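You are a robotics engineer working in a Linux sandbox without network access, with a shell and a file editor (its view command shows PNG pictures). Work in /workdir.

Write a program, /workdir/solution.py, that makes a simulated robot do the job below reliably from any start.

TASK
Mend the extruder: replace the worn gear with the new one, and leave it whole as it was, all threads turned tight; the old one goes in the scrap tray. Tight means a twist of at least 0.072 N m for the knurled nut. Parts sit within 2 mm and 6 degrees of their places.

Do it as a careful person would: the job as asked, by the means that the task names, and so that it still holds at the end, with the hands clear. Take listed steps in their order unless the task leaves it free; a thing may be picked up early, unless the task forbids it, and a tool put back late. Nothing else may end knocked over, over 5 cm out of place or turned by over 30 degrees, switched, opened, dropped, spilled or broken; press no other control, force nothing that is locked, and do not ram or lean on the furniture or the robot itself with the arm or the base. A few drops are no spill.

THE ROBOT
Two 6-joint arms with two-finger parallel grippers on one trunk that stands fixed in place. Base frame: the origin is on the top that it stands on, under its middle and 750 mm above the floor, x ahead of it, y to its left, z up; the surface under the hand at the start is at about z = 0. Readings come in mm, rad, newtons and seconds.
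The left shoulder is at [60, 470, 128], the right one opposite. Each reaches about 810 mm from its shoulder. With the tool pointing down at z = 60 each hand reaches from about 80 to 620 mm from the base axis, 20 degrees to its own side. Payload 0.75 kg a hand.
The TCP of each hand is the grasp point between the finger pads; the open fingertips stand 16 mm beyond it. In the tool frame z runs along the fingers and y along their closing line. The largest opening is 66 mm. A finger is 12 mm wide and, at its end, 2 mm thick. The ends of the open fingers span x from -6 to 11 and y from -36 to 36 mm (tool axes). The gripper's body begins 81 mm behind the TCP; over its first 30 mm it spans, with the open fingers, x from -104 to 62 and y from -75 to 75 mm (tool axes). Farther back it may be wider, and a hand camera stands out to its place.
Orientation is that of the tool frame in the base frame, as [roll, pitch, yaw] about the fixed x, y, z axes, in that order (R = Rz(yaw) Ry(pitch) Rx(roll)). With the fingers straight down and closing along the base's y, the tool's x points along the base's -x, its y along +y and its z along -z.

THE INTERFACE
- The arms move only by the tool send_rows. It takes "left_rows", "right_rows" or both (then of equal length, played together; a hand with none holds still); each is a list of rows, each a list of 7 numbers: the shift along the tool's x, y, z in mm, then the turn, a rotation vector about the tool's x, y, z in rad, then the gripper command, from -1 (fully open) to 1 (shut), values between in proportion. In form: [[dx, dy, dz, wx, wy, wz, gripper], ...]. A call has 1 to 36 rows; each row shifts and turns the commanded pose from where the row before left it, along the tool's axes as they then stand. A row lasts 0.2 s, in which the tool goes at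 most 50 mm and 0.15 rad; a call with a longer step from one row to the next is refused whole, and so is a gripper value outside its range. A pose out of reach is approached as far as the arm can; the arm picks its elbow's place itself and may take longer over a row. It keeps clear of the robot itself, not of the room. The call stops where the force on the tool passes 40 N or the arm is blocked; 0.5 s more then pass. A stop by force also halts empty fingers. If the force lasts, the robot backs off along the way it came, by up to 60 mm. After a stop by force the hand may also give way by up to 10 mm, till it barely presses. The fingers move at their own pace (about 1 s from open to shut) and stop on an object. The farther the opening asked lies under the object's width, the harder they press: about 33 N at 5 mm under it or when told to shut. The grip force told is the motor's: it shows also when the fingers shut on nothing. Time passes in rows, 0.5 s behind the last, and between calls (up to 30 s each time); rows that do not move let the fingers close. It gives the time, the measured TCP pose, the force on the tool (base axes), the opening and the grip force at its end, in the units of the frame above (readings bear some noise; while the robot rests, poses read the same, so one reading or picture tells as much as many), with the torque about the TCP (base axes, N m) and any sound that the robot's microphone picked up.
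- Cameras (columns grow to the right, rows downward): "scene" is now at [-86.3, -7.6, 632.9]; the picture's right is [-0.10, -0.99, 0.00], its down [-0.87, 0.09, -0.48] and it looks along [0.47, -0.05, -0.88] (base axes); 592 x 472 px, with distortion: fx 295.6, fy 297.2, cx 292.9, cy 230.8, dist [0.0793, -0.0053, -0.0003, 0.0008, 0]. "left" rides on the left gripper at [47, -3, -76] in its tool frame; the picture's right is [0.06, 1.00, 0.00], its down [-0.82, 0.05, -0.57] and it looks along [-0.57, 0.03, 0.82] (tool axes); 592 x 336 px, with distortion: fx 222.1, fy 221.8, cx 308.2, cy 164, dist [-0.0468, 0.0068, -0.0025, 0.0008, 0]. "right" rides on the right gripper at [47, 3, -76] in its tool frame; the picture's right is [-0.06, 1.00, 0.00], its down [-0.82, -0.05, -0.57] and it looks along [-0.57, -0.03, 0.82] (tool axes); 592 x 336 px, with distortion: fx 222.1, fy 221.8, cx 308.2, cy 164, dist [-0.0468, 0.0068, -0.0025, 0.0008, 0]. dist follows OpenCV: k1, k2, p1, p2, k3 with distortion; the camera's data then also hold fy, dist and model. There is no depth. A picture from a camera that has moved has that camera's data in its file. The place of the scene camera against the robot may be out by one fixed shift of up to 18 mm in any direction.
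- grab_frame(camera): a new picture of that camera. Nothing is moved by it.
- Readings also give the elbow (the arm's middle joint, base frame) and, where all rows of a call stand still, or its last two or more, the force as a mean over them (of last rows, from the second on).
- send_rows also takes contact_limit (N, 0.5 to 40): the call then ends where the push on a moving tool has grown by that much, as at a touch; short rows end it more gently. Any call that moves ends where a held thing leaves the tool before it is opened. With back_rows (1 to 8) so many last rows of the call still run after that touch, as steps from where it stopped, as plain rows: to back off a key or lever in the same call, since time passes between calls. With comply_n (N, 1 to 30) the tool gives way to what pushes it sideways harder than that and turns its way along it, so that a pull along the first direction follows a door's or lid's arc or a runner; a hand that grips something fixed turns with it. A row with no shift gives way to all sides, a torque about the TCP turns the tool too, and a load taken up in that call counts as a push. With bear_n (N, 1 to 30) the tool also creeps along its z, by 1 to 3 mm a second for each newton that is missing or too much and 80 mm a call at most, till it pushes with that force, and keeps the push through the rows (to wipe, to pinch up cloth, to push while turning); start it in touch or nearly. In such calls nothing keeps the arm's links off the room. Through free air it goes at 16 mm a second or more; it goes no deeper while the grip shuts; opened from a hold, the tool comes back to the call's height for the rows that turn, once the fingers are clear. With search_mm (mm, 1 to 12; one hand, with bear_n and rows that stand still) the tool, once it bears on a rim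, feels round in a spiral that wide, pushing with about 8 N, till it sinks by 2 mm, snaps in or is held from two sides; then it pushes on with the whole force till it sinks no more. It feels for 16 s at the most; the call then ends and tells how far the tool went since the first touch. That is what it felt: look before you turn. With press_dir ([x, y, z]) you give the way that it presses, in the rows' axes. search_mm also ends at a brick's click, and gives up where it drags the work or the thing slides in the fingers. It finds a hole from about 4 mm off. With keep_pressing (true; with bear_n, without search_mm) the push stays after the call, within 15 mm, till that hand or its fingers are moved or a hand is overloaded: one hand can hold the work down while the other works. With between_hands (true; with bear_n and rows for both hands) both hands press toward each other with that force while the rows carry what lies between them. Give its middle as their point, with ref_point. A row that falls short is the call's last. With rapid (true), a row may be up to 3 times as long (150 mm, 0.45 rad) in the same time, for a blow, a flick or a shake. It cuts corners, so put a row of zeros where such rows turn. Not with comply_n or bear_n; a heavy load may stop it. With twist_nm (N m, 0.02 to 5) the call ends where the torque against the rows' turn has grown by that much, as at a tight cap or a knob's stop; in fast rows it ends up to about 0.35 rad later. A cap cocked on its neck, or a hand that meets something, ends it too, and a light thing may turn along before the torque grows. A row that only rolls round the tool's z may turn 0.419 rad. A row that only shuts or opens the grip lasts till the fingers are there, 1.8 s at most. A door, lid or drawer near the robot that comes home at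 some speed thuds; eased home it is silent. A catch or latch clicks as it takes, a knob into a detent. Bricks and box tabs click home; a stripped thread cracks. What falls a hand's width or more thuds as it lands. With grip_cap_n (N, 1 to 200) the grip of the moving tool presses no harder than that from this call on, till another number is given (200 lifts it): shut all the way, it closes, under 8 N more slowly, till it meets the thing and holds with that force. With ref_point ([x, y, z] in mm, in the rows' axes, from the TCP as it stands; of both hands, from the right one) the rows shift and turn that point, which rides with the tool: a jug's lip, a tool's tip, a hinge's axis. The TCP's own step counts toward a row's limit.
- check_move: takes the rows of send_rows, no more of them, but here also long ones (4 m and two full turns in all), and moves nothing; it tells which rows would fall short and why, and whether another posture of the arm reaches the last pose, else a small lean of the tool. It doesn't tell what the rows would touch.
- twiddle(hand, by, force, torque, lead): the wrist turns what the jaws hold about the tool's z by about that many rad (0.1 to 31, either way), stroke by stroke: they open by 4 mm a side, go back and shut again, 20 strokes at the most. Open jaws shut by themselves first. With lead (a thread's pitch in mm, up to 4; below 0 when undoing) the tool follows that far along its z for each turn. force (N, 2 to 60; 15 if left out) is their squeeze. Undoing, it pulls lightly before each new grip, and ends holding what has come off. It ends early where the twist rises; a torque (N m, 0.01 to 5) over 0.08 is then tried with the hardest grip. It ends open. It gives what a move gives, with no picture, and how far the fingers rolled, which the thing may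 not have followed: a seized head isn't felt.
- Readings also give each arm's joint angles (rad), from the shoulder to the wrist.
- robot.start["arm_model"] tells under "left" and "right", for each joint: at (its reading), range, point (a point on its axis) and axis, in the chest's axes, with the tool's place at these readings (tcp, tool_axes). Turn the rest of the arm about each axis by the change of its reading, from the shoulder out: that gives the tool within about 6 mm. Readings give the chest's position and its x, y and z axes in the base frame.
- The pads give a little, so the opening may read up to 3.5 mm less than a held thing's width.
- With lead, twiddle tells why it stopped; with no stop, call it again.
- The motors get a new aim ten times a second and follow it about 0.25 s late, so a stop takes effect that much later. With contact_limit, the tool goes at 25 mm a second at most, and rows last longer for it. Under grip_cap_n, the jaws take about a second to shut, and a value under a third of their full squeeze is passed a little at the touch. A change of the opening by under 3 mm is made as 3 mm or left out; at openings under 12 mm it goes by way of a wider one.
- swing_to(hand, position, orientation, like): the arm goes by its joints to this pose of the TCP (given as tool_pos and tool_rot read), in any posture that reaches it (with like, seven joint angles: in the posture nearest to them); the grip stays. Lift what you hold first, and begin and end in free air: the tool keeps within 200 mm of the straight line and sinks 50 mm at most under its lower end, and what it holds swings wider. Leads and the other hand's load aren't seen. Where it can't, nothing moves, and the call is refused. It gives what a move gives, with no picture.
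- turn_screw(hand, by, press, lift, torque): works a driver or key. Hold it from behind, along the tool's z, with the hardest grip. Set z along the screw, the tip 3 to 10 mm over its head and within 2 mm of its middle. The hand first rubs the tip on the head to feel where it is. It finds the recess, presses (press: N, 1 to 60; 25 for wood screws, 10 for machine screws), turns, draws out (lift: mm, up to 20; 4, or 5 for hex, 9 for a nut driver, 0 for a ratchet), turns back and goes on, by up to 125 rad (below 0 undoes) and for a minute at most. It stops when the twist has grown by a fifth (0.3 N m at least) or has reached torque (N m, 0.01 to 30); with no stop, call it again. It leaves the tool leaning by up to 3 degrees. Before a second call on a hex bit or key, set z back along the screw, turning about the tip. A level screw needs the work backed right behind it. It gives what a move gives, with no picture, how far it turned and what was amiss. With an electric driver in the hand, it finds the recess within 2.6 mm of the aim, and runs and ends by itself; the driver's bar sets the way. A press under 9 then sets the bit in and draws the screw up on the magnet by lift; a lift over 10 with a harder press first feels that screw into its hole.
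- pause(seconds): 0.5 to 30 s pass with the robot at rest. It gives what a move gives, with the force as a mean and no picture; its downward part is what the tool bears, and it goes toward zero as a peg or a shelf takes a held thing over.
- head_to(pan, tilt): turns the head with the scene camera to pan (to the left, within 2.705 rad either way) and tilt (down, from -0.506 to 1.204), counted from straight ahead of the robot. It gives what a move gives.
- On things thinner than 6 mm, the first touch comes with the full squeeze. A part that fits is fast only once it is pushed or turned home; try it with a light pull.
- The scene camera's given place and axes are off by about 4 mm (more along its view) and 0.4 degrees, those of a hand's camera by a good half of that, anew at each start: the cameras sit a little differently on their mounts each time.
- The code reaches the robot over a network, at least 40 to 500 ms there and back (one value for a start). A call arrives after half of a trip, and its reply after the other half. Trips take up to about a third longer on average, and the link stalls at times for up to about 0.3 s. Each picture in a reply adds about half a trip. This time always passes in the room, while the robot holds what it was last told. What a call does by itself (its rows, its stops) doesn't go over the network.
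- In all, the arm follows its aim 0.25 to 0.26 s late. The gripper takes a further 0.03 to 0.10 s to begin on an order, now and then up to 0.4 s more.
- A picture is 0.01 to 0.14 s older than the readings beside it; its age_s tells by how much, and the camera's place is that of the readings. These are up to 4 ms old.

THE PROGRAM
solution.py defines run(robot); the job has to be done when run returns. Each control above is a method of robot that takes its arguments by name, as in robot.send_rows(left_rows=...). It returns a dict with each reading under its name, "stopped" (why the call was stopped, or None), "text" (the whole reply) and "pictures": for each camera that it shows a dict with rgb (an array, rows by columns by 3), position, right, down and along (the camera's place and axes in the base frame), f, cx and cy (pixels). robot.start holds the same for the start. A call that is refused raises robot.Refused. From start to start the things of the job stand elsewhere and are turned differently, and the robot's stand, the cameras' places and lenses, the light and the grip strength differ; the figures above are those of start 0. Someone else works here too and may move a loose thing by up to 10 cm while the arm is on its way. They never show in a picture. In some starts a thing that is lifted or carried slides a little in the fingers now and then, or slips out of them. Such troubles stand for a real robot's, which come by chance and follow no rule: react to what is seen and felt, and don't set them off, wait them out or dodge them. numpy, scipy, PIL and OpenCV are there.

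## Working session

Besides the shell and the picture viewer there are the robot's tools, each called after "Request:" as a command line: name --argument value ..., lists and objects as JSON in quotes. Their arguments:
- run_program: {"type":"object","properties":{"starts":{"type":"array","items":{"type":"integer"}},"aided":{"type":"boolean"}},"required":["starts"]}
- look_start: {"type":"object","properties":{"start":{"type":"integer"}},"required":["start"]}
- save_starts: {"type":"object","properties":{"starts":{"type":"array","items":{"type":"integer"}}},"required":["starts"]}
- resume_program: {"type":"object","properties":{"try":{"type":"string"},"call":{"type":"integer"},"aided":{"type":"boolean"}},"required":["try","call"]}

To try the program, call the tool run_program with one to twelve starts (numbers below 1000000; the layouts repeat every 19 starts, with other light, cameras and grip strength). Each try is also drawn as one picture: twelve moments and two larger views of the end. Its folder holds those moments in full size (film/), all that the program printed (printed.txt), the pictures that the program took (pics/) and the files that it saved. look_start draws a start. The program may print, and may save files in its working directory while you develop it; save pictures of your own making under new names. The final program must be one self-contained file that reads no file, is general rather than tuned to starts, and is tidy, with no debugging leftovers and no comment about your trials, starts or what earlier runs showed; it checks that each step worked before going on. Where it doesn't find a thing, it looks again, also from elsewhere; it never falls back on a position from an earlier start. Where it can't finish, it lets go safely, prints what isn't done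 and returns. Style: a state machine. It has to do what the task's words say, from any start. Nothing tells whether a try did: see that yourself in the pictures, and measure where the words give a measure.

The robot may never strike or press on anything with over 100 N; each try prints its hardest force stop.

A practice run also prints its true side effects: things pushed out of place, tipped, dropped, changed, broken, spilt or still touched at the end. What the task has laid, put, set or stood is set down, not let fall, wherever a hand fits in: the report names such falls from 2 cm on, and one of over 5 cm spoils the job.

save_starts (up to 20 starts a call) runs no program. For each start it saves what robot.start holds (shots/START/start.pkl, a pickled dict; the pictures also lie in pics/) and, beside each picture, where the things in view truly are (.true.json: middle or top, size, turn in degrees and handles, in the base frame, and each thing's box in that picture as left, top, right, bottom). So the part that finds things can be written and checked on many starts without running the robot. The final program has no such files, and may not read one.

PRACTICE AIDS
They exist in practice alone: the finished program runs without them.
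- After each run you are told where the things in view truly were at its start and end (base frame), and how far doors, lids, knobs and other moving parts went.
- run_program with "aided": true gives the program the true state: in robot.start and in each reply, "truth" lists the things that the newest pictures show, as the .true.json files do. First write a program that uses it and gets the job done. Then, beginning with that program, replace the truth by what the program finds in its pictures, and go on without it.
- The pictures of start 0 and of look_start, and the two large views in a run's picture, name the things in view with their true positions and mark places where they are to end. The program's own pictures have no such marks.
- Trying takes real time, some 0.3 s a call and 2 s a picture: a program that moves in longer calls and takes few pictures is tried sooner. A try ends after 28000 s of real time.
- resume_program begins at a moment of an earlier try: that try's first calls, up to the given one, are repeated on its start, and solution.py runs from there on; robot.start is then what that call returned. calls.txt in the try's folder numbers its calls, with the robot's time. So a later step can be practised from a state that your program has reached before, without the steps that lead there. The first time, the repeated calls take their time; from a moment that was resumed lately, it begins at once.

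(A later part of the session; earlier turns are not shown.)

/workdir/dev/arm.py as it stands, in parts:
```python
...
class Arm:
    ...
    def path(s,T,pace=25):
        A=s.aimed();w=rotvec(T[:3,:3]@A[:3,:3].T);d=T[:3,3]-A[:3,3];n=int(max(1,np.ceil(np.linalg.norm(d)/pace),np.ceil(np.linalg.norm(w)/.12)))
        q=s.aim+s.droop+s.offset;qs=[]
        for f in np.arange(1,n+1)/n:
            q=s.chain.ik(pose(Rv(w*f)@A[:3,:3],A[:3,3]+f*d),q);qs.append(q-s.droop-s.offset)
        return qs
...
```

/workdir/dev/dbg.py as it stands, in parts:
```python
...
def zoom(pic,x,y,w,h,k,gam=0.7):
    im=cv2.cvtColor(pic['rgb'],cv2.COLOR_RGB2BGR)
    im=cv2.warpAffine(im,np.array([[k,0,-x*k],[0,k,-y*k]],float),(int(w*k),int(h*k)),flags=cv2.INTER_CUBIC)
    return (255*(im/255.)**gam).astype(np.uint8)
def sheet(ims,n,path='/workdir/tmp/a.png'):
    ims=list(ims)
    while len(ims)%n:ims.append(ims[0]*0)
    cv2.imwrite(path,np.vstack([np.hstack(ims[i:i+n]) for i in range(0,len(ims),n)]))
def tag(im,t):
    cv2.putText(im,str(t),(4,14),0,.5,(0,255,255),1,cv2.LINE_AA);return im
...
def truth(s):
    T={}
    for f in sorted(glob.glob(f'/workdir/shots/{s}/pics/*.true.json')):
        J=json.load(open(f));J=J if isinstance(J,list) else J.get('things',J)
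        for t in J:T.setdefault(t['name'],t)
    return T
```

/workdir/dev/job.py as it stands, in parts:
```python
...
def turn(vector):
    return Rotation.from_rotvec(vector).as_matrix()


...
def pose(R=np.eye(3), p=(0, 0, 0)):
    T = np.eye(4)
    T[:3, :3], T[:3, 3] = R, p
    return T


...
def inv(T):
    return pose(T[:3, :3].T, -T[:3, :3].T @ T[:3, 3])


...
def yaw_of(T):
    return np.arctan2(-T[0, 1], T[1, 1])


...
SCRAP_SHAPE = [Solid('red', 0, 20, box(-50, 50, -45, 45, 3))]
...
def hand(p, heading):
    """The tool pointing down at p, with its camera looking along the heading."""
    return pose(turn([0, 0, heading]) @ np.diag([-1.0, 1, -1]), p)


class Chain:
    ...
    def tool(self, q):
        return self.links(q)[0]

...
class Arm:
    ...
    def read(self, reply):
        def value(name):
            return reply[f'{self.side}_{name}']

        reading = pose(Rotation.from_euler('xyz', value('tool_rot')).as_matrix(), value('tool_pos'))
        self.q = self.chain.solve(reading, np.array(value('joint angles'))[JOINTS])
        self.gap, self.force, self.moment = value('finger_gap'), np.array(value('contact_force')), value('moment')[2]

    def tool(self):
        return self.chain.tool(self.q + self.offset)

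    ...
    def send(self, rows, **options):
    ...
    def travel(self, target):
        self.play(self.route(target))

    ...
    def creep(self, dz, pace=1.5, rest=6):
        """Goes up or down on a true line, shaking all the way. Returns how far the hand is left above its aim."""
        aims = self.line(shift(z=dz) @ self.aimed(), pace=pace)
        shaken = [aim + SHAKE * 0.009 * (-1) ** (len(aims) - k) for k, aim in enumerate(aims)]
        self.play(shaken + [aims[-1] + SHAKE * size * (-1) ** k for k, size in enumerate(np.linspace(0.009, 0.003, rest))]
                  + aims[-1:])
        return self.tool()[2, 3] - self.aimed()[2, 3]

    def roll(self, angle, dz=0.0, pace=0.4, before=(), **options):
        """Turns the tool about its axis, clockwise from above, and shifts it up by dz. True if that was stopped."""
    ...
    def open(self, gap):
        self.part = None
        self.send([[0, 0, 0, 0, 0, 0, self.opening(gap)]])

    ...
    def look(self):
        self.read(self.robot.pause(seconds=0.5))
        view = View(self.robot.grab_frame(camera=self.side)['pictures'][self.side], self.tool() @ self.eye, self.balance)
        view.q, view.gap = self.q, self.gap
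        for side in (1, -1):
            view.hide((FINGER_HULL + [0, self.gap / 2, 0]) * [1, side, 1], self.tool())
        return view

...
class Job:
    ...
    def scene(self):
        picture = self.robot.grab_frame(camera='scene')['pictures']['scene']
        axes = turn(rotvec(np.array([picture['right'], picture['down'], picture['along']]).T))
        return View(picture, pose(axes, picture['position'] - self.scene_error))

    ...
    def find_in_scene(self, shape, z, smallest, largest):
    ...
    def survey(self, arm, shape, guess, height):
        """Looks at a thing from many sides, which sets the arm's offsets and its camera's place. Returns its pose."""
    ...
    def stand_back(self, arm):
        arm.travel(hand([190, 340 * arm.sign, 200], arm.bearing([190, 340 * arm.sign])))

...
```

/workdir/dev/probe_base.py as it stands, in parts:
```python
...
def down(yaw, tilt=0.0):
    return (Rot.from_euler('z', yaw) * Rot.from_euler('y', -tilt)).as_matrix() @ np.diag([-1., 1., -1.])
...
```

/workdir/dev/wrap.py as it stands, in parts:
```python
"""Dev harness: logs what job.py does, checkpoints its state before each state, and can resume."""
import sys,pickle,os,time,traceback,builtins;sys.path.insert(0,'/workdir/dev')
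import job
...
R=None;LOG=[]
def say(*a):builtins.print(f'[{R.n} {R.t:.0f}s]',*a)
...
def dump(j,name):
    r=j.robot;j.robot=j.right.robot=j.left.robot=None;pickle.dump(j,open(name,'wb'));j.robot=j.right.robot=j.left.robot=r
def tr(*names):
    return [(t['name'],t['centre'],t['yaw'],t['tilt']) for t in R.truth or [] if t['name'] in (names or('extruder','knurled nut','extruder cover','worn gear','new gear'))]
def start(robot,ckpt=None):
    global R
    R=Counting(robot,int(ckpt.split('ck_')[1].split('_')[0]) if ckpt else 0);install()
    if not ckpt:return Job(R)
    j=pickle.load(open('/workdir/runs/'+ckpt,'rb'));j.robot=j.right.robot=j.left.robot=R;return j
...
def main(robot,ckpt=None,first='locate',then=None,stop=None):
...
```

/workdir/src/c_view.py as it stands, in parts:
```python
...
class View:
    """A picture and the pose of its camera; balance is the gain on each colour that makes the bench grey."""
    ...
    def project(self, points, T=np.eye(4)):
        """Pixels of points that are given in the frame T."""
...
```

Request:
resume_program --try "011_start0" --call 168 --aided true

```text
start 0: the program ran to its end; ended at 436 s after 28 calls; force stops 0; side effects: ex gear worn is still touched; picture: runs/013_start0/film.png
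truly, at the start (base frame, mm): extruder middle [163.0, -225.0, 46.0], turned -91.0 degrees; extruder cover middle [163.0, -225.0, 77.0], turned -91.0 degrees; new gear middle [226.0, 12.0, 13.0], turned -88.0 degrees; knurled nut middle [148.0, -209.0, 89.0], turned -91.0 degrees; knurled nut middle [178.0, -240.0, 89.0], turned -91.0 degrees; scrap top [205.0, 134.0, 4.0], turned -99.0 degrees; leaflet middle [376.0, -265.0, 169.0], turned -90.0 degrees; soldering iron middle [325.0, -490.0, 39.0], turned -90.0 degrees; cell charger test button middle [330.0, 390.0, 25.0], slid to -0.0 (shut 0.0, open 3.0); cell charger middle [400.0, 390.0, 17.0], turned -90.0 degrees; iron rest middle [300.0, -490.0, 24.0], turned -90.0 degrees; soldering iron cord middle [306.0, -428.0, 6.0]; reflow hot plate start button middle [252.0, 525.0, 28.0], slid to -0.0 (shut 0.0, open 3.0); rough bracket middle [220.0, 470.0, 21.0], turned -90.0 degrees; tip cleaner middle [440.0, -600.0, 20.0], turned -90.0 degrees; bench power supply volts dial middle [399.0, 222.0, 75.0], turned to 0.0 degrees (shut 0.0, open 180.0)
truly, at the end (base frame, mm): extruder middle [160.0, -229.0, 53.0], turned -91.0 degrees; extruder cover middle [42.0, -260.0, 5.0], turned 15.0 degrees; new gear middle [226.0, 12.0, 13.0], turned -88.0 degrees; knurled nut middle [124.0, -102.0, 7.0], turned 126.0 degrees; knurled nut middle [43.0, -181.0, 7.0], turned 20.0 degrees; worn gear middle [160.0, -229.0, 70.0], turned -91.0 degrees; scrap top [205.0, 134.0, 4.0], turned -99.0 degrees; pasted board middle [225.0, 350.0, 6.0], turned -86.0 degrees; battery cell middle [220.0, 275.0, 9.0], turned 0.0 degrees; spares tray middle [228.0, -43.0, 5.0], turned -88.0 degrees; battery cell middle [210.0, 240.0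, 9.0], turned 0.0 degrees; leaflet middle [376.0, -265.0, 169.0], turned -90.0 degrees; cell charger test button middle [330.0, 390.0, 25.0], slid to -0.0 (shut 0.0, open 3.0); rough bracket middle [220.0, 470.0, 21.0], turned -90.0 degrees; test fan middle [319.0, 190.0, 42.0], turned to 0.0 degrees (shut 0.0, open 360.0); soldering iron cord middle [306.0, -428.0, 6.0]
truly, parts that move: cell charger test button slides from 0 (shut) to 3 (open) mm: -0 at the start, -0 to -0 on the way, -0 at the end; reflow hot plate start button slides from 0 (shut) to 3 (open) mm: -0 at the start, -0 to -0 on the way, -0 at the end; bench power supply volts dial turns from 0 (shut) to 180 (open) degrees: 0 at the start, 0 to 0 on the way, 0 at the end; test fan turns from 0 (shut) to 360 (open) degrees: 0 at the start, 0 to 0 on the way, 0 at the end
[168 407s] start [ 170.46 -230.03   79.51] [-2.  -3.7  2.9] -0.06 17.0
[169 410s]  creep 2 lag [-1.75 -2.15 -2.06] z 79.6 F [ 1.5 -0.3 -4. ]
[172 411s] 0 z 79.56733596149289 F [ 0.2 -0.7 -4.8] gap 17.0 ext [ 169.96 -230.38   -0.09] [ -0.18   0.4  -92.89] 0.85 [('extruder', [161.0, -227.0, 46.0], -93.0, 0), ('worn gear', [161.0, -227.0, 63.0], -92.0, 0)]
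[173 414s]  creep 2 lag [-1.5  -2.67 -3.75] z 79.9 F [-0.3  0.2 -7.3]
[176 415s] 1 z 79.89446279227448 F [ 0.1  0.8 -8.3] gap 17.0 ext [ 169.96 -230.9     0.24] [ -0.33   0.51 -92.69] 0.87 [('extruder', [161.0, -227.0, 46.0], -92.0, 0), ('worn gear', [161.0, -227.0, 63.0], -92.0, 0)]
[177 418s]  creep 2 lag [-1.61 -4.23 -5.61] z 80.0 F [-0.4 -0.4 -9.4]
[180 419s] 2 z 80.12046268249944 F [-1.   0.7 -9.2] gap 17.0 ext [ 170.35 -229.7     0.48] [ -1.59  -1.21 -92.07] 0.38 [('extruder', [161.0, -229.0, 46.0], -92.0, 0), ('worn gear', [161.0, -229.0, 64.0], -92.0, 0)]
[181 422s]  creep 2 lag [-2.26 -4.46 -6.55] z 81.1 F [ 0.1 -1.  -9.1]
[184 423s] 3 z 81.28985124847529 F [  0.7   0.3 -10.3] gap 17.0 ext [ 169.39 -230.33   -0.52] [ -4.59   0.55 -91.87] 0.33 [('extruder', [161.0, -229.0, 47.0], -92.0, 1), ('worn gear', [161.0, -229.0, 65.0], -92.0, 1)]
[185 426s]  creep 2 lag [-1.67 -4.91 -7.09] z 82.5 F [ 0.1  1.1 -9.2]
[188 427s] 4 z 82.76386476274575 F [ -0.4   0.8 -10.5] gap 17.0 ext [ 170.76 -229.13   -4.8 ] [ -1.88  -2.69 -91.59] 0.32 [('extruder', [161.0, -230.0, 49.0], -91.0, 1), ('worn gear', [161.0, -229.0, 66.0], -91.0, 1)]
[189 430s]  creep 2 lag [-3.  -5.1 -7.1] z 84.5 F [ -1.1   0.  -10. ]
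[192 431s] 5 z 84.752454174754 F [  0.5   0.  -10. ] gap 17.0 ext [ 170.56 -228.92   -2.57] [ -0.24   0.98 -93.81] 0.24 [('extruder', [160.0, -230.0, 51.0], -91.0, 1), ('worn gear', [159.0, -229.0, 68.0], -91.0, 1)]
[193 434s]  creep 2 lag [-2.45 -4.57 -7.08] z 86.5 F [  1.1   1.3 -11.4]
[196 435s] 6 z 86.75763522145189 F [  1.3   1.4 -10.6] gap 17.0 ext [ 169.94 -228.68   -1.34] [ -1.43   2.46 -90.8 ] 0.32 [('extruder', [160.0, -229.0, 53.0], -91.0, 2), ('worn gear', [160.0, -229.0, 70.0], -91.0, 2)]
```

```bash
cd /workdir
cat > solution.py <<'E'
import sys;sys.path.insert(0,'/workdir/dev')
import wrap as W
from wrap import *
def probe(j):
    a=j.right
    def rep(t):
        j.robot.grab_frame(camera='right')
        say(t,'z',round(a.tool()[2,3],1),'yaw',round(np.degrees(yaw_of(a.tool())),1),'lag6',round(a.q[5]-a.aim[5]-a.droop[5],3),'F',a.force,'M',a.moment,'gap',a.gap,tr('extruder','worn gear'))
    rep('start')
    for d in (0.1,0.1,0.1,0.2,-0.5,-0.3,0.3):
        a.roll(d,pace=0.05);rep(d)
    a.creep(5)
    for d in (0.2,-0.4,0.4,-0.2):
        a.roll(d,pace=0.1);rep(d)
def run(robot): W.main(robot,ckpt='011_start0/ck_168_crash.pkl',first=None,then=probe)
E
```

```text
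(no output)
```

Request:
resume_program --try "011_start0" --call 168 --aided true

```text
start 0: the program ran to its end; ended at 428 s after 24 calls; force stops 0; side effects: ex gear worn is still touched; picture: runs/014_start0/film.png
truly, at the start (base frame, mm): extruder middle [163.0, -225.0, 46.0], turned -91.0 degrees; extruder cover middle [163.0, -225.0, 77.0], turned -91.0 degrees; new gear middle [226.0, 12.0, 13.0], turned -88.0 degrees; knurled nut middle [148.0, -209.0, 89.0], turned -91.0 degrees; knurled nut middle [178.0, -240.0, 89.0], turned -91.0 degrees; scrap top [205.0, 134.0, 4.0], turned -99.0 degrees; leaflet middle [376.0, -265.0, 169.0], turned -90.0 degrees; soldering iron middle [325.0, -490.0, 39.0], turned -90.0 degrees; cell charger test button middle [330.0, 390.0, 25.0], slid to -0.0 (shut 0.0, open 3.0); cell charger middle [400.0, 390.0, 17.0], turned -90.0 degrees; iron rest middle [300.0, -490.0, 24.0], turned -90.0 degrees; soldering iron cord middle [306.0, -428.0, 6.0]; reflow hot plate start button middle [252.0, 525.0, 28.0], slid to -0.0 (shut 0.0, open 3.0); rough bracket middle [220.0, 470.0, 21.0], turned -90.0 degrees; tip cleaner middle [440.0, -600.0, 20.0], turned -90.0 degrees; bench power supply volts dial middle [399.0, 222.0, 75.0], turned to 0.0 degrees (shut 0.0, open 180.0)
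truly, at the end (base frame, mm): extruder middle [161.0, -229.0, 46.0], turned -93.0 degrees; extruder cover middle [42.0, -260.0, 5.0], turned 15.0 degrees; new gear middle [226.0, 12.0, 13.0], turned -88.0 degrees; knurled nut middle [124.0, -102.0, 7.0], turned 126.0 degrees; knurled nut middle [43.0, -181.0, 7.0], turned 20.0 degrees; worn gear middle [161.0, -229.0, 64.0], turned -97.0 degrees; scrap top [205.0, 134.0, 4.0], turned -99.0 degrees; pasted board middle [225.0, 350.0, 6.0], turned -86.0 degrees; battery cell middle [220.0, 275.0, 9.0], turned 0.0 degrees; spares tray middle [228.0, -43.0, 5.0], turned -88.0 degrees; battery cell middle [210.0, 240.0, 9.0], turned 0.0 degrees; cell charger test button middle [330.0, 390.0, 25.0], slid to -0.0 (shut 0.0, open 3.0); leaflet middle [376.0, -265.0, 169.0], turned -90.0 degrees; rough bracket middle [220.0, 470.0, 21.0], turned -90.0 degrees; test fan middle [319.0, 190.0, 42.0], turned to 0.0 degrees (shut 0.0, open 360.0); soldering iron cord middle [306.0, -428.0, 6.0]
truly, parts that move: cell charger test button slides from 0 (shut) to 3 (open) mm: -0 at the start, -0 to -0 on the way, -0 at the end; reflow hot plate start button slides from 0 (shut) to 3 (open) mm: -0 at the start, -0 to -0 on the way, -0 at the end; bench power supply volts dial turns from 0 (shut) to 180 (open) degrees: 0 at the start, 0 to 0 on the way, 0 at the end; test fan turns from 0 (shut) to 360 (open) degrees: 0 at the start, 0 to 0 on the way, 0 at the end
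[169 407s] start z 79.5 yaw 132.5 lag6 -0.001 F [-2.  -3.7  2.9] M -0.06 gap 17.0 [('extruder', [161.0, -227.0, 46.0], -93.0, 0), ('worn gear', [161.0, -227.0, 63.0], -92.0, 0)]
[171 409s] 0.1 z 79.5 yaw 127.2 lag6 -0.011 F [-1.6 -3.8  2.6] M 0.09 gap 17.0 [('extruder', [161.0, -227.0, 46.0], -93.0, 0), ('worn gear', [161.0, -227.0, 63.0], -96.0, 0)]
[173 410s] 0.1 z 79.5 yaw 121.7 lag6 -0.013 F [-2.8 -4.4 -0.1] M 0.07 gap 17.0 [('extruder', [161.0, -226.0, 46.0], -93.0, 0), ('worn gear', [161.0, -226.0, 63.0], -101.0, 0)]
[175 411s] 0.1 z 79.5 yaw 116.3 lag6 -0.021 F [-2.3 -2.9  2.7] M 0.08 gap 16.6 [('extruder', [161.0, -226.0, 46.0], -93.0, 0), ('worn gear', [161.0, -226.0, 63.0], -105.0, 0)]
[177 413s] 0.2 z 79.5 yaw 104.4 lag6 -0.012 F [-1.5 -2.7  2.4] M 0.08 gap 16.6 [('extruder', [161.0, -226.0, 46.0], -93.0, 0), ('worn gear', [161.0, -226.0, 63.0], -113.0, 0)]
[179 416s] -0.5 z 79.6 yaw 131.7 lag6 0.013 F [-2.5 -1.5  2.1] M -0.11 gap 16.6 [('extruder', [161.0, -226.0, 46.0], -93.0, 0), ('worn gear', [161.0, -226.0, 63.0], -96.0, 0)]
[181 418s] -0.3 z 79.4 yaw 148.9 lag6 0.014 F [-2.5 -2.5  0.4] M -0.14 gap 17.0 [('extruder', [161.0, -226.0, 46.0], -93.0, 0), ('worn gear', [161.0, -226.0, 63.0], -85.0, 0)]
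[183 420s] 0.3 z 79.6 yaw 133.0 lag6 -0.007 F [-1.1 -1.3  0.9] M 0.05 gap 17.0 [('extruder', [161.0, -226.0, 46.0], -93.0, 0), ('worn gear', [161.0, -226.0, 63.0], -97.0, 0)]
[184 423s]  creep 5 lag [-1.06 -3.69 -4.87] z 79.8 F [-0.5 -1.7 -8.1]
[186 424s] 0.2 z 79.8 yaw 121.8 lag6 -0.016 F [ 0.2  1.5 -7.1] M 0.03 gap 17.0 [('extruder', [161.0, -229.0, 46.0], -103.0, 0), ('worn gear', [161.0, -229.0, 64.0], -108.0, 0)]
[188 425s] -0.4 z 79.6 yaw 143.2 lag6 0.012 F [ 0.5  0.6 -8.1] M -0.06 gap 17.0 [('extruder', [162.0, -228.0, 46.0], -82.0, 0), ('worn gear', [162.0, -228.0, 64.0], -86.0, 0)]
[190 427s] 0.4 z 80.0 yaw 121.4 lag6 -0.006 F [-1.2 -0.7 -8.4] M 0.0 gap 17.0 [('extruder', [161.0, -229.0, 46.0], -103.0, 0), ('worn gear', [161.0, -229.0, 64.0], -108.0, 0)]
[192 428s] -0.2 z 80.2 yaw 131.9 lag6 0.011 F [-0.5  0.1 -8.9] M -0.06 gap 17.0 [('extruder', [161.0, -229.0, 46.0], -93.0, 0), ('worn gear', [161.0, -229.0, 64.0], -97.0, 0)]
```

```bash
cd /workdir; cat > solution.py <<'E'
import sys;sys.path.insert(0,'/workdir/dev')
import wrap as W
from wrap import *
def probe(j):
    a=j.right
    def rep(t):
        j.robot.grab_frame(camera='right')
        say(t,'z',round(a.tool()[2,3],1),'yaw',round(np.degrees(yaw_of(a.tool())),1),'lag6',round(a.q[5]-a.aim[5]-a.droop[5],3),'F',a.force,'M',a.moment,'gap',a.gap,tr('extruder','worn gear'))
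    a.creep(2.5)
    for k in range(4):
        for d in (0.6,-0.6,0.6,-0.6):
            a.roll(d,pace=0.1)
        rep(k)
        if a.force[2]>-5:a.creep(1.5)
    for r in (0.03,0.06):
        for k in range(3):
            rows=[]
            for w in ([r,0,0],[-2*r,0,0],[r,0,0],[0,r,0],[0,-2*r,0],[0,r,0]):
                rows+=[[0,0,0,*(np.array(w)/2),1]]*2+[[0,0,0,0,0,0,1]]
            a.send(rows,ref_point=[0,0,17]);rep(('rock',r))
def run(robot): W.main(robot,ckpt='011_start0/ck_168_crash.pkl',first=None,then=probe)
E
```

```text
(no output)
```

Request:
resume_program --try "011_start0" --call 168 --aided true

```text
start 0: the program ran to its end; ended at 438 s after 18 calls; force stops 0; side effects: ex motor is still touched; ex gear worn is still touched; picture: runs/015_start0/film.png
truly, at the start (base frame, mm): extruder middle [163.0, -225.0, 46.0], turned -91.0 degrees; extruder cover middle [163.0, -225.0, 77.0], turned -91.0 degrees; new gear middle [226.0, 12.0, 13.0], turned -88.0 degrees; knurled nut middle [148.0, -209.0, 89.0], turned -91.0 degrees; knurled nut middle [178.0, -240.0, 89.0], turned -91.0 degrees; scrap top [205.0, 134.0, 4.0], turned -99.0 degrees; leaflet middle [376.0, -265.0, 169.0], turned -90.0 degrees; soldering iron middle [325.0, -490.0, 39.0], turned -90.0 degrees; cell charger test button middle [330.0, 390.0, 25.0], slid to -0.0 (shut 0.0, open 3.0); cell charger middle [400.0, 390.0, 17.0], turned -90.0 degrees; iron rest middle [300.0, -490.0, 24.0], turned -90.0 degrees; soldering iron cord middle [306.0, -428.0, 6.0]; reflow hot plate start button middle [252.0, 525.0, 28.0], slid to -0.0 (shut 0.0, open 3.0); rough bracket middle [220.0, 470.0, 21.0], turned -90.0 degrees; tip cleaner middle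 [440.0, -600.0, 20.0], turned -90.0 degrees; bench power supply volts dial middle [399.0, 222.0, 75.0], turned to 0.0 degrees (shut 0.0, open 180.0)
truly, at the end (base frame, mm): extruder middle [155.0, -216.0, 46.0], turned -95.0 degrees; extruder cover middle [42.0, -260.0, 5.0], turned 15.0 degrees; new gear middle [226.0, 12.0, 13.0], turned -88.0 degrees; knurled nut middle [124.0, -102.0, 7.0], turned 126.0 degrees; knurled nut middle [43.0, -181.0, 7.0], turned 20.0 degrees; worn gear middle [155.0, -216.0, 63.0], turned -94.0 degrees; scrap top [205.0, 134.0, 4.0], turned -99.0 degrees; pasted board middle [225.0, 350.0, 6.0], turned -86.0 degrees; battery cell middle [220.0, 275.0, 9.0], turned 0.0 degrees; spares tray middle [228.0, -43.0, 5.0], turned -88.0 degrees; battery cell middle [210.0, 240.0, 9.0], turned 0.0 degrees; leaflet middle [376.0, -265.0, 169.0], turned -90.0 degrees; cell charger test button middle [330.0, 390.0, 25.0], slid to -0.0 (shut 0.0, open 3.0); rough bracket middle [220.0, 470.0, 21.0], turned -90.0 degrees; test fan middle [319.0, 190.0, 42.0], turned to 0.0 degrees (shut 0.0, open 360.0); soldering iron cord middle [306.0, -428.0, 6.0]
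truly, parts that move: cell charger test button slides from 0 (shut) to 3 (open) mm: -0 at the start, -0 to -0 on the way, -0 at the end; reflow hot plate start button slides from 0 (shut) to 3 (open) mm: -0 at the start, -0 to -0 on the way, -0 at the end; bench power supply volts dial turns from 0 (shut) to 180 (open) degrees: 0 at the start, 0 to 0 on the way, 0 at the end; test fan turns from 0 (shut) to 360 (open) degrees: 0 at the start, 0 to 0 on the way, 0 at the end
[169 410s]  creep 2.5 lag [-1.64 -2.22 -2.61] z 79.5 F [-0.3  1.3 -4.7]
[174 417s] 0 z 79.9 yaw 131.9 lag6 0.008 F [ 0.4 -1.3 -5.8] M -0.06 gap 17.0 [('extruder', [161.0, -225.0, 46.0], -91.0, 0), ('worn gear', [161.0, -225.0, 63.0], -93.0, 0)]
[179 425s] 1 z 80.4 yaw 132.0 lag6 0.009 F [ 1.4 -0.2 -1.5] M -0.07 gap 16.6 [('extruder', [160.0, -224.0, 46.0], -96.0, 0), ('worn gear', [160.0, -224.0, 63.0], -96.0, 0)]
[180 427s]  creep 1.5 lag [-1.7  -2.28 -3.19] z 80.4 F [-1.9 -1.7 -7.6]
[185 435s] 2 z 82.7 yaw 131.8 lag6 0.01 F [ 0.4  1.3 -3.9] M -0.17 gap 7.0 [('extruder', [155.0, -215.0, 46.0], -96.0, 0), ('worn gear', [155.0, -215.0, 63.0], -95.0, 0)]
[186 438s] Traceback (most recent call last):
  File "/workdir/dev/wrap.py", line 59, in main
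    if then:then(j)
            ~~~~^^^
  File "solution.py", line 14, in probe
    if a.force[2]>-5:a.creep(1.5)
                     ~~~~~~~^^^^^
  File "/workdir/dev/wrap.py", line 23, in g
    n=R.n;r=f(s,*a,**k);after(s,a,k,r,R.n-n);return r
            ~^^^^^^^^^^
  File "/workdir/dev/job.py", line 637, in creep
    self.play(shaken + [aims[-1] + SHAKE * size * (-1) ** k for k, size in enumerate(np.linspace(0.009, 0.003, rest))]
    ~~~~~~~~~^^^^^^^^^^^^^^^^^^^^^^^^^^^^^^^^^^^^^^^^^^^^^^^^^^^^^^^^^^^^^^^^^^^^^^^^^^^^^^^^^^^^^^^^^^^^^^^^^^^^^^^^^
              + aims[-1:])
              ^^^^^^^^^^^^
  File "/workdir/dev/job.py", line 568, in play
    raise Slipped(f'the {self.part.name} has slipped out')
job.Slipped: the worn gear has slipped out
```

```bash
cd /workdir
python -c "
import pickle,numpy as np
s=pickle.load(open('shots/0/start.pkl','rb'))
np.set_printoptions(precision=3,suppress=True)
m=s['arm_model']['left']
for k,v in m.items():print(k,np.array(v))
from PIL import Image
print(Image.open('runs/014_start0/film.png').size, Image.open('runs/011_start0/film/11_407s.png').size)
"
python - <<'E'
import sys;sys.path.insert(0,'/workdir/dev')
from dbg import *
for s in range(19):
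    T=truth(s);e=T['extruder'];print(s,e['centre'],e['yaw'],'dist',round(np.hypot(e['centre'][0]-60,e['centre'][1]-470)),'tray',T.get('spares tray',{}).get('centre'),T.get('spares tray',{}).get('yaw'),'new',T.get('new gear',{}).get('centre'),'leaf',T.get('leaflet',{}).get('centre'))
E
```

```text
at [ 0.002 -0.062  0.     1.549 -0.002  1.676 -0.007]
range [[-3.054  3.054]
 [-1.815  1.222]
 [ 0.     0.   ]
 [ 0.035  3.107]
 [-3.054  3.054]
 [-1.833  2.199]
 [-3.054  3.054]]
point [[ 60.  470.  -48. ]
 [ 60.  470.    0. ]
 [ 60.  470.    0. ]
 [100.8 469.9 303.2]
 [300.1 469.4 320. ]
 [399.7 469.2 328.5]
 [397.6 469.4 223.8]]
axis [[ 0.     0.    -1.   ]
 [ 0.002  1.     0.   ]
 [ 0.     0.     0.   ]
 [ 0.002  1.     0.   ]
 [-0.996  0.002 -0.084]
 [ 0.002  1.     0.002]
 [ 0.02  -0.002  1.   ]]
slides [False False False False False False False]
tcp [395.7 469.6 128.8]
tool_axes [[-1.     0.008  0.019]
 [ 0.008  1.     0.002]
 [-0.019  0.002 -1.   ]]
(1280, 1000) (640, 400)
0 [163.0, -225.0, 46.0] -91.0 dist 703 tray None None new [226.0, 12.0, 13.0] leaf [376.0, -265.0, 169.0]
1 [201.0, -206.0, 46.0] -53.0 dist 691 tray None None new [211.0, 49.0, 13.0] leaf [376.0, -215.0, 169.0]
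2 [178.0, -190.0, 46.0] -140.0 dist 670 tray None None new [188.0, 47.0, 13.0] leaf [376.0, -215.0, 169.0]
3 [251.0, -205.0, 46.0] -88.0 dist 702 tray [218.0, 68.0, 5.0] -82.0 new [210.0, 122.0, 13.0] leaf [376.0, -115.0, 169.0]
4 [48.0, -234.0, 46.0] -87.0 dist 704 tray None None new [201.0, 40.0, 13.0] leaf [376.0, -215.0, 169.0]
5 [210.0, -201.0, 46.0] -134.0 dist 688 tray None None new [227.0, 23.0, 13.0] leaf [376.0, -215.0, 169.0]
6 [95.0, -159.0, 46.0] -140.0 dist 630 tray [229.0, 0.0, 5.0] -95.0 new [234.0, 55.0, 13.0] leaf [376.0, -215.0, 169.0]
7 [146.0, -182.0, 46.0] -36.0 dist 658 tray None None new [210.0, 41.0, 13.0] leaf [376.0, -215.0, 169.0]
8 [197.0, -156.0, 46.0] -123.0 dist 641 tray [233.0, 77.0, 5.0] -85.0 new [228.0, 132.0, 13.0] leaf [376.0, -115.0, 169.0]
9 [83.0, -139.0, 46.0] -95.0 dist 609 tray None None new [202.0, 48.0, 13.0] leaf [376.0, -215.0, 169.0]
10 [201.0, -214.0, 46.0] -81.0 dist 698 tray None None new [211.0, 63.0, 13.0] leaf [376.0, -165.0, 169.0]
11 [149.0, -182.0, 46.0] -64.0 dist 658 tray None None new [221.0, 47.0, 13.0] leaf [376.0, -215.0, 169.0]
12 [213.0, -246.0, 46.0] -101.0 dist 732 tray None None new [227.0, 34.0, 13.0] leaf [376.0, -215.0, 169.0]
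13 [73.0, -197.0, 46.0] -86.0 dist 667 tray None None new [209.0, 26.0, 13.0] leaf [376.0, -215.0, 169.0]
14 [160.0, -192.0, 46.0] -142.0 dist 670 tray None None new [198.0, 60.0, 13.0] leaf [376.0, -215.0, 169.0]
15 [235.0, -186.0, 46.0] -93.0 dist 679 tray None None new [223.0, 41.0, 13.0] leaf [376.0, -215.0, 169.0]
16 [190.0, -201.0, 46.0] -139.0 dist 683 tray None None new [227.0, 46.0, 13.0] leaf [376.0, -215.0, 169.0]
17 [129.0, -244.0, 46.0] -142.0 dist 717 tray None None new [210.0, -11.0, 13.0] leaf [376.0, -265.0, 169.0]
18 [130.0, -176.0, 46.0] -102.0 dist 650 tray None None new [203.0, 55.0, 13.0] leaf [376.0, -215.0, 169.0]
```

View /workdir/runs/014_start0/film.png

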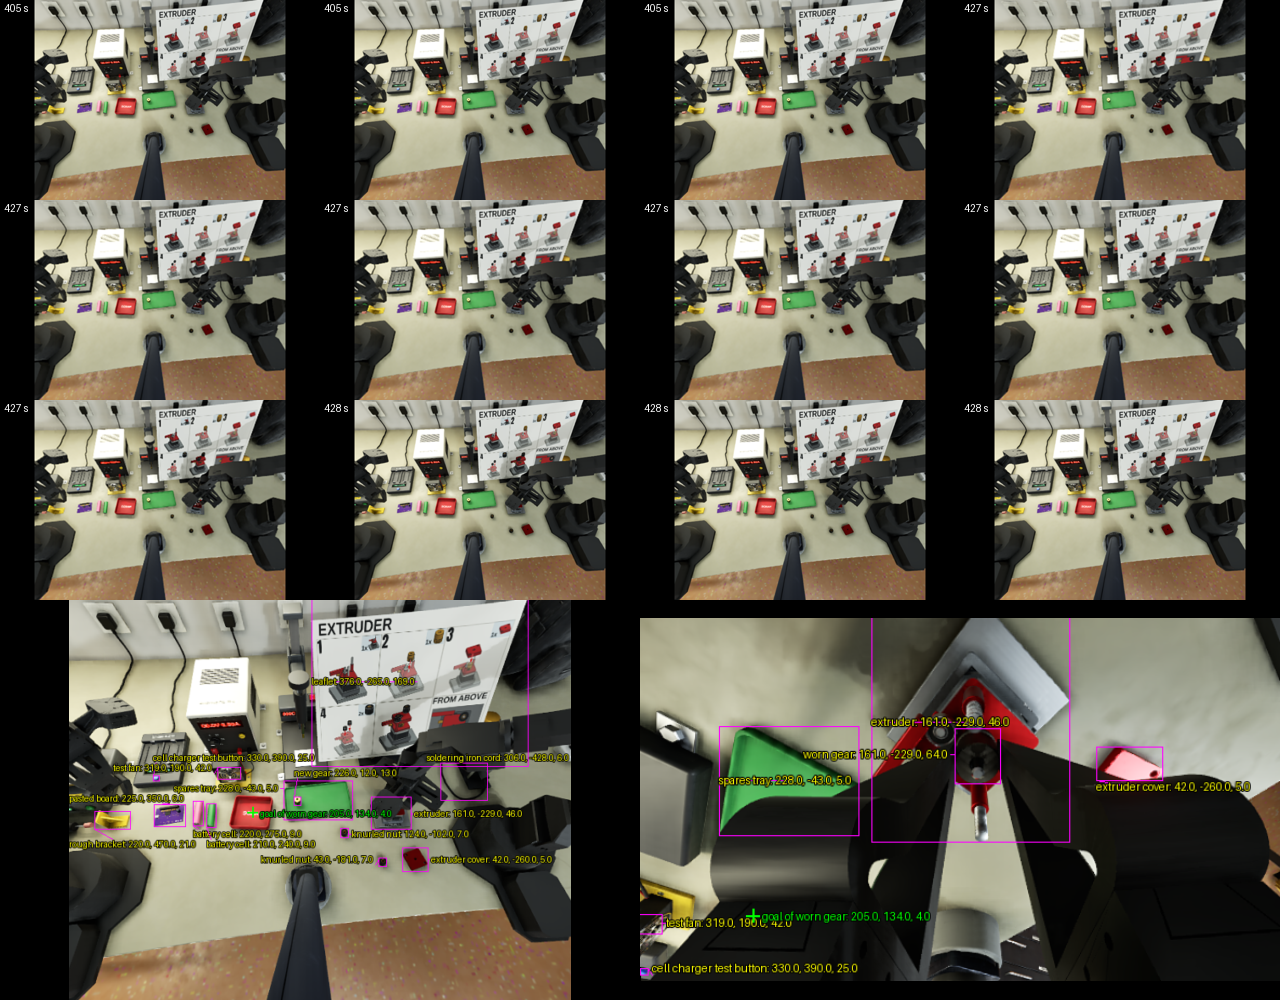

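```bash
cd /workdir; cat > solution.py <<'E'
import sys;sys.path.insert(0,'/workdir/dev')
import wrap as W
from wrap import *
def probe(j):
    a=j.left;r=j.right
    j.stand_back(r)
    j.scrap = j.survey(a, SCRAP_SHAPE, j.find_in_scene(SCRAP_SHAPE, 15, 5000, 14000), 20)
    dump(j,f'ck_{W.R.n}_surveyed.pkl')
    # show the left hand to the scene camera and the right camera
    r.travel(hand([150,-260,230],np.pi/2)@pose(turn([0,0.95,0])))
    out=[]
    for k,h in enumerate((-np.pi/2,-np.pi*.25,0,np.pi/2-.5)):
        a.travel(hand([150,60,160],h))
        a.read(j.robot.pause(seconds=0.5));v=r.look();s=j.scene()
        out.append((a.tool(),a.gap,v.picture,v.camera,s.picture,s.camera))
        if k==0:
            a.open(0);a.read(j.robot.pause(seconds=0.5));v=r.look();s=j.scene()
            out.append((a.tool(),a.gap,v.picture,v.camera,s.picture,s.camera));a.open(66)
    pickle.dump(out,open('hands.pkl','wb'))
def run(robot): W.main(robot,ckpt='011_start0/ck_150_take_off_gear.pkl',first=None,then=probe)
E
```

```text
(no output)
```

Request:
resume_program --try "011_start0" --call 150 --aided true

```text
start 0: the program ran to its end; ended at 423 s after 53 calls; force stops 0; side effects: none; picture: runs/016_start0/film.png
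truly, at the start (base frame, mm): extruder middle [163.0, -225.0, 46.0], turned -91.0 degrees; extruder cover middle [163.0, -225.0, 77.0], turned -91.0 degrees; new gear middle [226.0, 12.0, 13.0], turned -88.0 degrees; knurled nut middle [148.0, -209.0, 89.0], turned -91.0 degrees; knurled nut middle [178.0, -240.0, 89.0], turned -91.0 degrees; scrap top [205.0, 134.0, 4.0], turned -99.0 degrees; leaflet middle [376.0, -265.0, 169.0], turned -90.0 degrees; soldering iron middle [325.0, -490.0, 39.0], turned -90.0 degrees; cell charger test button middle [330.0, 390.0, 25.0], slid to -0.0 (shut 0.0, open 3.0); cell charger middle [400.0, 390.0, 17.0], turned -90.0 degrees; iron rest middle [300.0, -490.0, 24.0], turned -90.0 degrees; soldering iron cord middle [306.0, -428.0, 6.0]; reflow hot plate start button middle [252.0, 525.0, 28.0], slid to -0.0 (shut 0.0, open 3.0); rough bracket middle [220.0, 470.0, 21.0], turned -90.0 degrees; tip cleaner middle [440.0, -600.0, 20.0], turned -90.0 degrees; bench power supply volts dial middle [399.0, 222.0, 75.0], turned to 0.0 degrees (shut 0.0, open 180.0)
truly, at the end (base frame, mm): extruder middle [163.0, -225.0, 46.0], turned -92.0 degrees; extruder cover middle [42.0, -260.0, 5.0], turned 15.0 degrees; new gear middle [226.0, 12.0, 13.0], turned -88.0 degrees; knurled nut middle [124.0, -102.0, 7.0], turned 126.0 degrees; knurled nut middle [43.0, -181.0, 7.0], turned 20.0 degrees; worn gear middle [163.0, -225.0, 63.0], turned -92.0 degrees; scrap top [205.0, 134.0, 4.0], turned -99.0 degrees; scrap tray middle [205.0, 134.0, 10.0], turned -99.0 degrees; spares tray middle [228.0, -43.0, 5.0], turned -88.0 degrees; battery cell middle [210.0, 240.0, 9.0], turned 0.0 degrees; test fan middle [319.0, 190.0, 42.0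], turned to 0.0 degrees (shut 0.0, open 360.0); leaflet middle [376.0, -265.0, 169.0], turned -90.0 degrees; battery cell middle [220.0, 275.0, 9.0], turned 0.0 degrees; bench power supply output button middle [405.0, 148.0, 85.0], slid to -0.0 (shut 0.0, open 3.0); insert press knob middle [416.0, -20.0, 230.0], slid to -0.0 (shut 0.0, open 75.0); bench power supply volts dial middle [399.0, 222.0, 75.0], turned to 0.0 degrees (shut 0.0, open 180.0)
truly, parts that move: cell charger test button slides from 0 (shut) to 3 (open) mm: -0 at the start, -0 to -0 on the way, -0 at the end; reflow hot plate start button slides from 0 (shut) to 3 (open) mm: -0 at the start, -0 to -0 on the way, -0 at the end; bench power supply volts dial turns from 0 (shut) to 180 (open) degrees: 0 at the start, 0 to 0 on the way, 0 at the end; bench power supply power switch turns from -7 (shut) to 7 (open) degrees: -7 at the start, -7 to -7 on the way, -7 at the end; test fan turns from 0 (shut) to 360 (open) degrees: 0 at the start, 0 to 0 on the way, 0 at the end; bench power supply output button slides from 0 (shut) to 3 (open) mm: -0 at the start, -0 to -0 on the way, -0 at the end; insert press knob slides from 0 (shut) to 75 (open) mm: -0 at the start, -0 to -0 on the way, -0 at the end
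[152 362s]  find v0 0.99 at [215.8  139.31  -0.29] 81.5 moved [ 2.56  0.76 -0.29]
[155 367s]  find v1 0.98 at [207.29 138.7   -1.62] 79.3 moved [-8.55 -0.77 -1.33]
[158 370s]  find v2 0.97 at [208.23 137.76  -1.51] 79.3 moved [ 0.92 -1.    0.11]
[161 374s]  find v3 0.97 at [207.66 138.02  -1.84] 79.3 moved [-0.58  0.29 -0.33]
[164 377s]  find v4 0.97 at [205.53 138.    -1.67] 79.4 moved [-2.04  0.1   0.17]
[167 381s]  find v5 0.97 at [204.9  137.14  -2.13] 79.2 moved [-0.56 -0.97 -0.46]
[170 385s]  find v6 0.98 at [205.59 137.09  -3.01] 79.2 moved [ 0.7  -0.31 -0.89]
[173 389s]  find v7 0.98 at [208.67 139.32  -1.55] 79.3 moved [2.95 2.46 1.47]
[176 393s]  find v8 0.95 at [208.4  139.98  -1.53] 79.4 moved [-0.3   0.66  0.02]
[176 393s]  offsets [-0.35 -0.25 -0.05  0.59 -0.8   1.59] eye [ 47.38  -4.27 -75.65] T [208.54 133.61  -0.31] 81.4
```

```bash
cd /workdir; cat > tmp/h.py <<'E'
import sys;sys.path.insert(0,'/workdir/dev')
from dbg import *
O=pickle.load(open('runs/016_start0/hands.pkl','rb'))
ims=[]
for T,gap,p,c,sp,sc in O[:4]:
    v=View(p,c,np.ones(3));o=v.project([0,0,-80],T)-[110,100];k=2.9
    im=zoom(p,*o,220,180,k,0.5)
    for x in range(-100,101,20):
        for z in range(-200,21,20):
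            a=abs((inv(T)@c)[0,3])<abs((inv(T)@c)[1,3])
            u=(v.project([x,0,z] if a else [0,x,z],T)-o)*k
            cv2.circle(im,tuple(np.int32(u)),2 if x and z else 3,(0,255,255) if x and z else (0,0,255) ,-1)
            if x==100 and a or x==100 and not a:cv2.putText(im,str(z),tuple(np.int32(u)),0,.35,(255,255,0))
    ims.append(tag(im,'x-z' if a else 'y-z'))
sheet(ims,2)
E
python tmp/h.py
```

```text
(no output)
```

View /workdir/tmp/a.png

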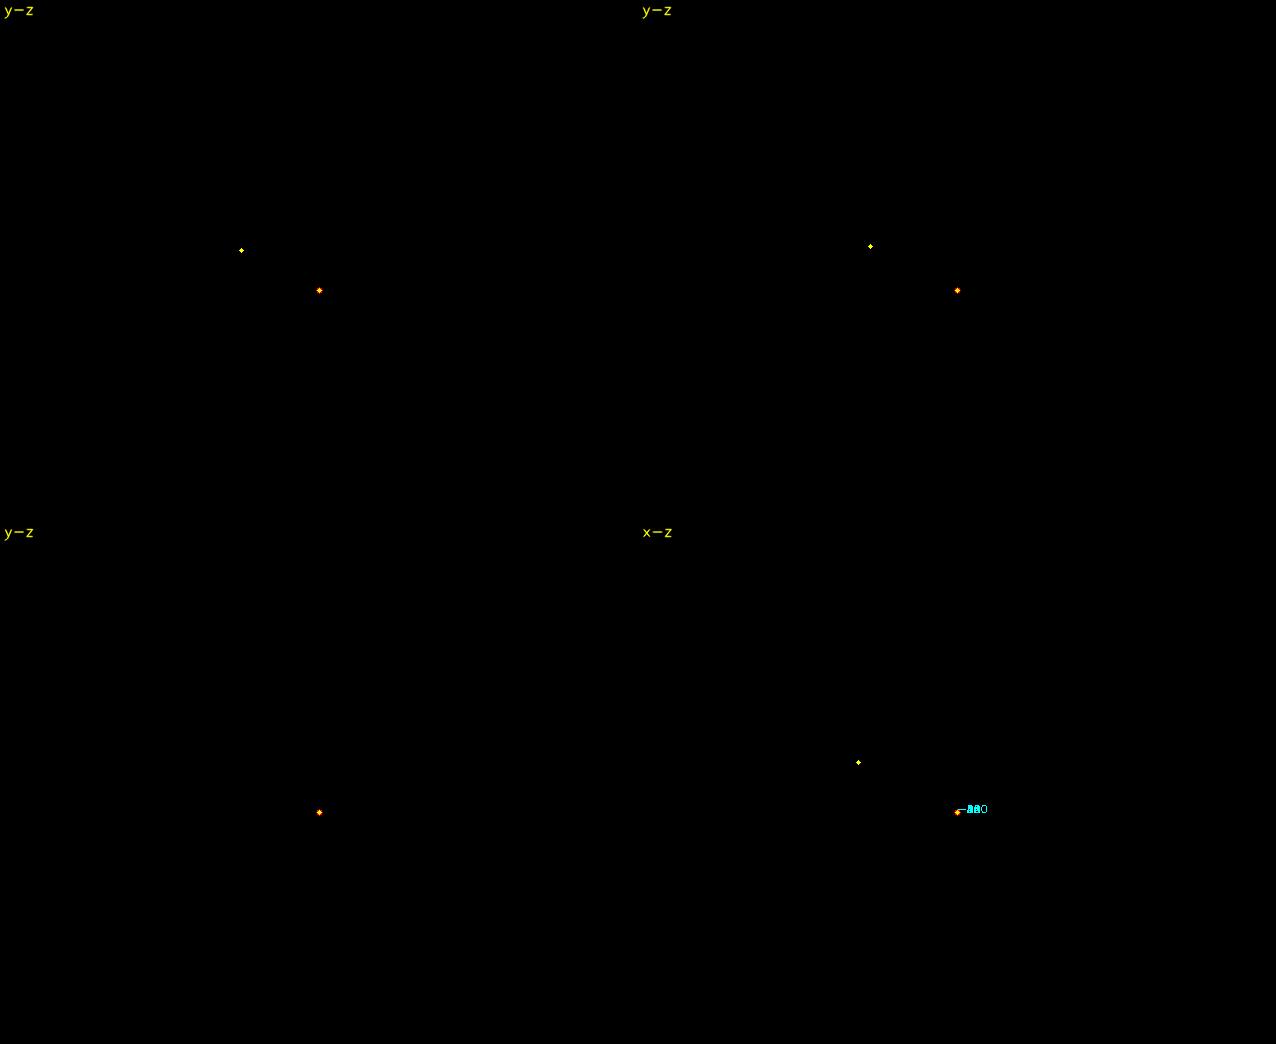

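```bash
cd /workdir; head -3 runs/016_start0/calls.txt; tail -2 runs/016_start0/calls.txt; ls runs/016_start0/*.pkl; cat > solution.py <<'E'
import sys;sys.path.insert(0,'/workdir/dev')
import wrap as W
from wrap import *
def probe(j):
    a=j.left;r=j.right
    r.travel(hand([150,-220,230],np.pi/2)@pose(turn([0,-0.95,0])))
    out=[]
    for k,h in enumerate((-np.pi/2,-np.pi*.25,0,-np.pi)):
        a.travel(hand([160,60,160],h))
        a.read(j.robot.pause(seconds=0.5));v=r.look();s=j.scene()
        out.append((a.tool(),a.gap,v.picture,v.camera,s.picture,s.camera))
        if k==0:
            a.open(0);a.read(j.robot.pause(seconds=0.5));v=r.look();s=j.scene()
            out.append((a.tool(),a.gap,v.picture,v.camera,s.picture,s.camera));a.open(66)
    pickle.dump(out,open('hands.pkl','wb'))
def run(robot): W.main(robot,ckpt='016_start0/ck_176_surveyed.pkl',first=None,then=probe)
E
```

```text
1 1.4 s send_rows
2 3.9 s send_rows
3 5.7 s send_rows
202 423.0 s grab_frame
203 423.2 s grab_frame
runs/016_start0/ck_150_end.pkl
runs/016_start0/ck_176_surveyed.pkl
runs/016_start0/hands.pkl
runs/016_start0/log.pkl
```

Request:
resume_program --try "016_start0" --call 176 --aided true

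```text
start 0: the program ran to its end; ended at 427 s after 27 calls; force stops 0; side effects: none; picture: runs/017_start0/film.png
truly, at the start (base frame, mm): extruder middle [163.0, -225.0, 46.0], turned -91.0 degrees; extruder cover middle [163.0, -225.0, 77.0], turned -91.0 degrees; new gear middle [226.0, 12.0, 13.0], turned -88.0 degrees; knurled nut middle [148.0, -209.0, 89.0], turned -91.0 degrees; knurled nut middle [178.0, -240.0, 89.0], turned -91.0 degrees; scrap top [205.0, 134.0, 4.0], turned -99.0 degrees; leaflet middle [376.0, -265.0, 169.0], turned -90.0 degrees; soldering iron middle [325.0, -490.0, 39.0], turned -90.0 degrees; cell charger test button middle [330.0, 390.0, 25.0], slid to -0.0 (shut 0.0, open 3.0); cell charger middle [400.0, 390.0, 17.0], turned -90.0 degrees; iron rest middle [300.0, -490.0, 24.0], turned -90.0 degrees; soldering iron cord middle [306.0, -428.0, 6.0]; reflow hot plate start button middle [252.0, 525.0, 28.0], slid to -0.0 (shut 0.0, open 3.0); rough bracket middle [220.0, 470.0, 21.0], turned -90.0 degrees; tip cleaner middle [440.0, -600.0, 20.0], turned -90.0 degrees; bench power supply volts dial middle [399.0, 222.0, 75.0], turned to 0.0 degrees (shut 0.0, open 180.0)
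truly, at the end (base frame, mm): extruder middle [163.0, -225.0, 46.0], turned -92.0 degrees; extruder cover middle [42.0, -260.0, 5.0], turned 15.0 degrees; new gear middle [226.0, 12.0, 13.0], turned -88.0 degrees; knurled nut middle [124.0, -102.0, 7.0], turned 126.0 degrees; knurled nut middle [43.0, -181.0, 7.0], turned 20.0 degrees; worn gear middle [163.0, -225.0, 63.0], turned -92.0 degrees; scrap top [205.0, 134.0, 4.0], turned -99.0 degrees; scrap tray middle [205.0, 134.0, 10.0], turned -99.0 degrees; spares tray middle [228.0, -43.0, 5.0], turned -88.0 degrees; test fan middle [319.0, 190.0, 42.0], turned to 0.0 degrees (shut 0.0, open 360.0); battery cell middle [210.0, 240.0, 9.0], turned 0.0 degrees; leaflet middle [376.0, -265.0, 169.0], turned -90.0 degrees; battery cell middle [220.0, 275.0, 9.0], turned 0.0 degrees; bench power supply output button middle [405.0, 148.0, 85.0], slid to -0.0 (shut 0.0, open 3.0); insert press knob middle [416.0, -20.0, 230.0], slid to -0.0 (shut 0.0, open 75.0); bench power supply volts dial middle [399.0, 222.0, 75.0], turned to 0.0 degrees (shut 0.0, open 180.0)
truly, parts that move: cell charger test button slides from 0 (shut) to 3 (open) mm: -0 at the start, -0 to -0 on the way, -0 at the end; reflow hot plate start button slides from 0 (shut) to 3 (open) mm: -0 at the start, -0 to -0 on the way, -0 at the end; bench power supply volts dial turns from 0 (shut) to 180 (open) degrees: 0 at the start, 0 to 0 on the way, 0 at the end; test fan turns from 0 (shut) to 360 (open) degrees: 0 at the start, 0 to 0 on the way, 0 at the end; bench power supply output button slides from 0 (shut) to 3 (open) mm: -0 at the start, -0 to -0 on the way, -0 at the end; bench power supply power switch turns from -7 (shut) to 7 (open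) degrees: -7 at the start, -7 to -7 on the way, -7 at the end; insert press knob slides from 0 (shut) to 75 (open) mm: -0 at the start, -0 to -0 on the way, -0 at the end
```

```bash
cd /workdir; sed -i 's/016_start0/017_start0/' tmp/h.py; python tmp/h.py
```

```text
(no output)
```

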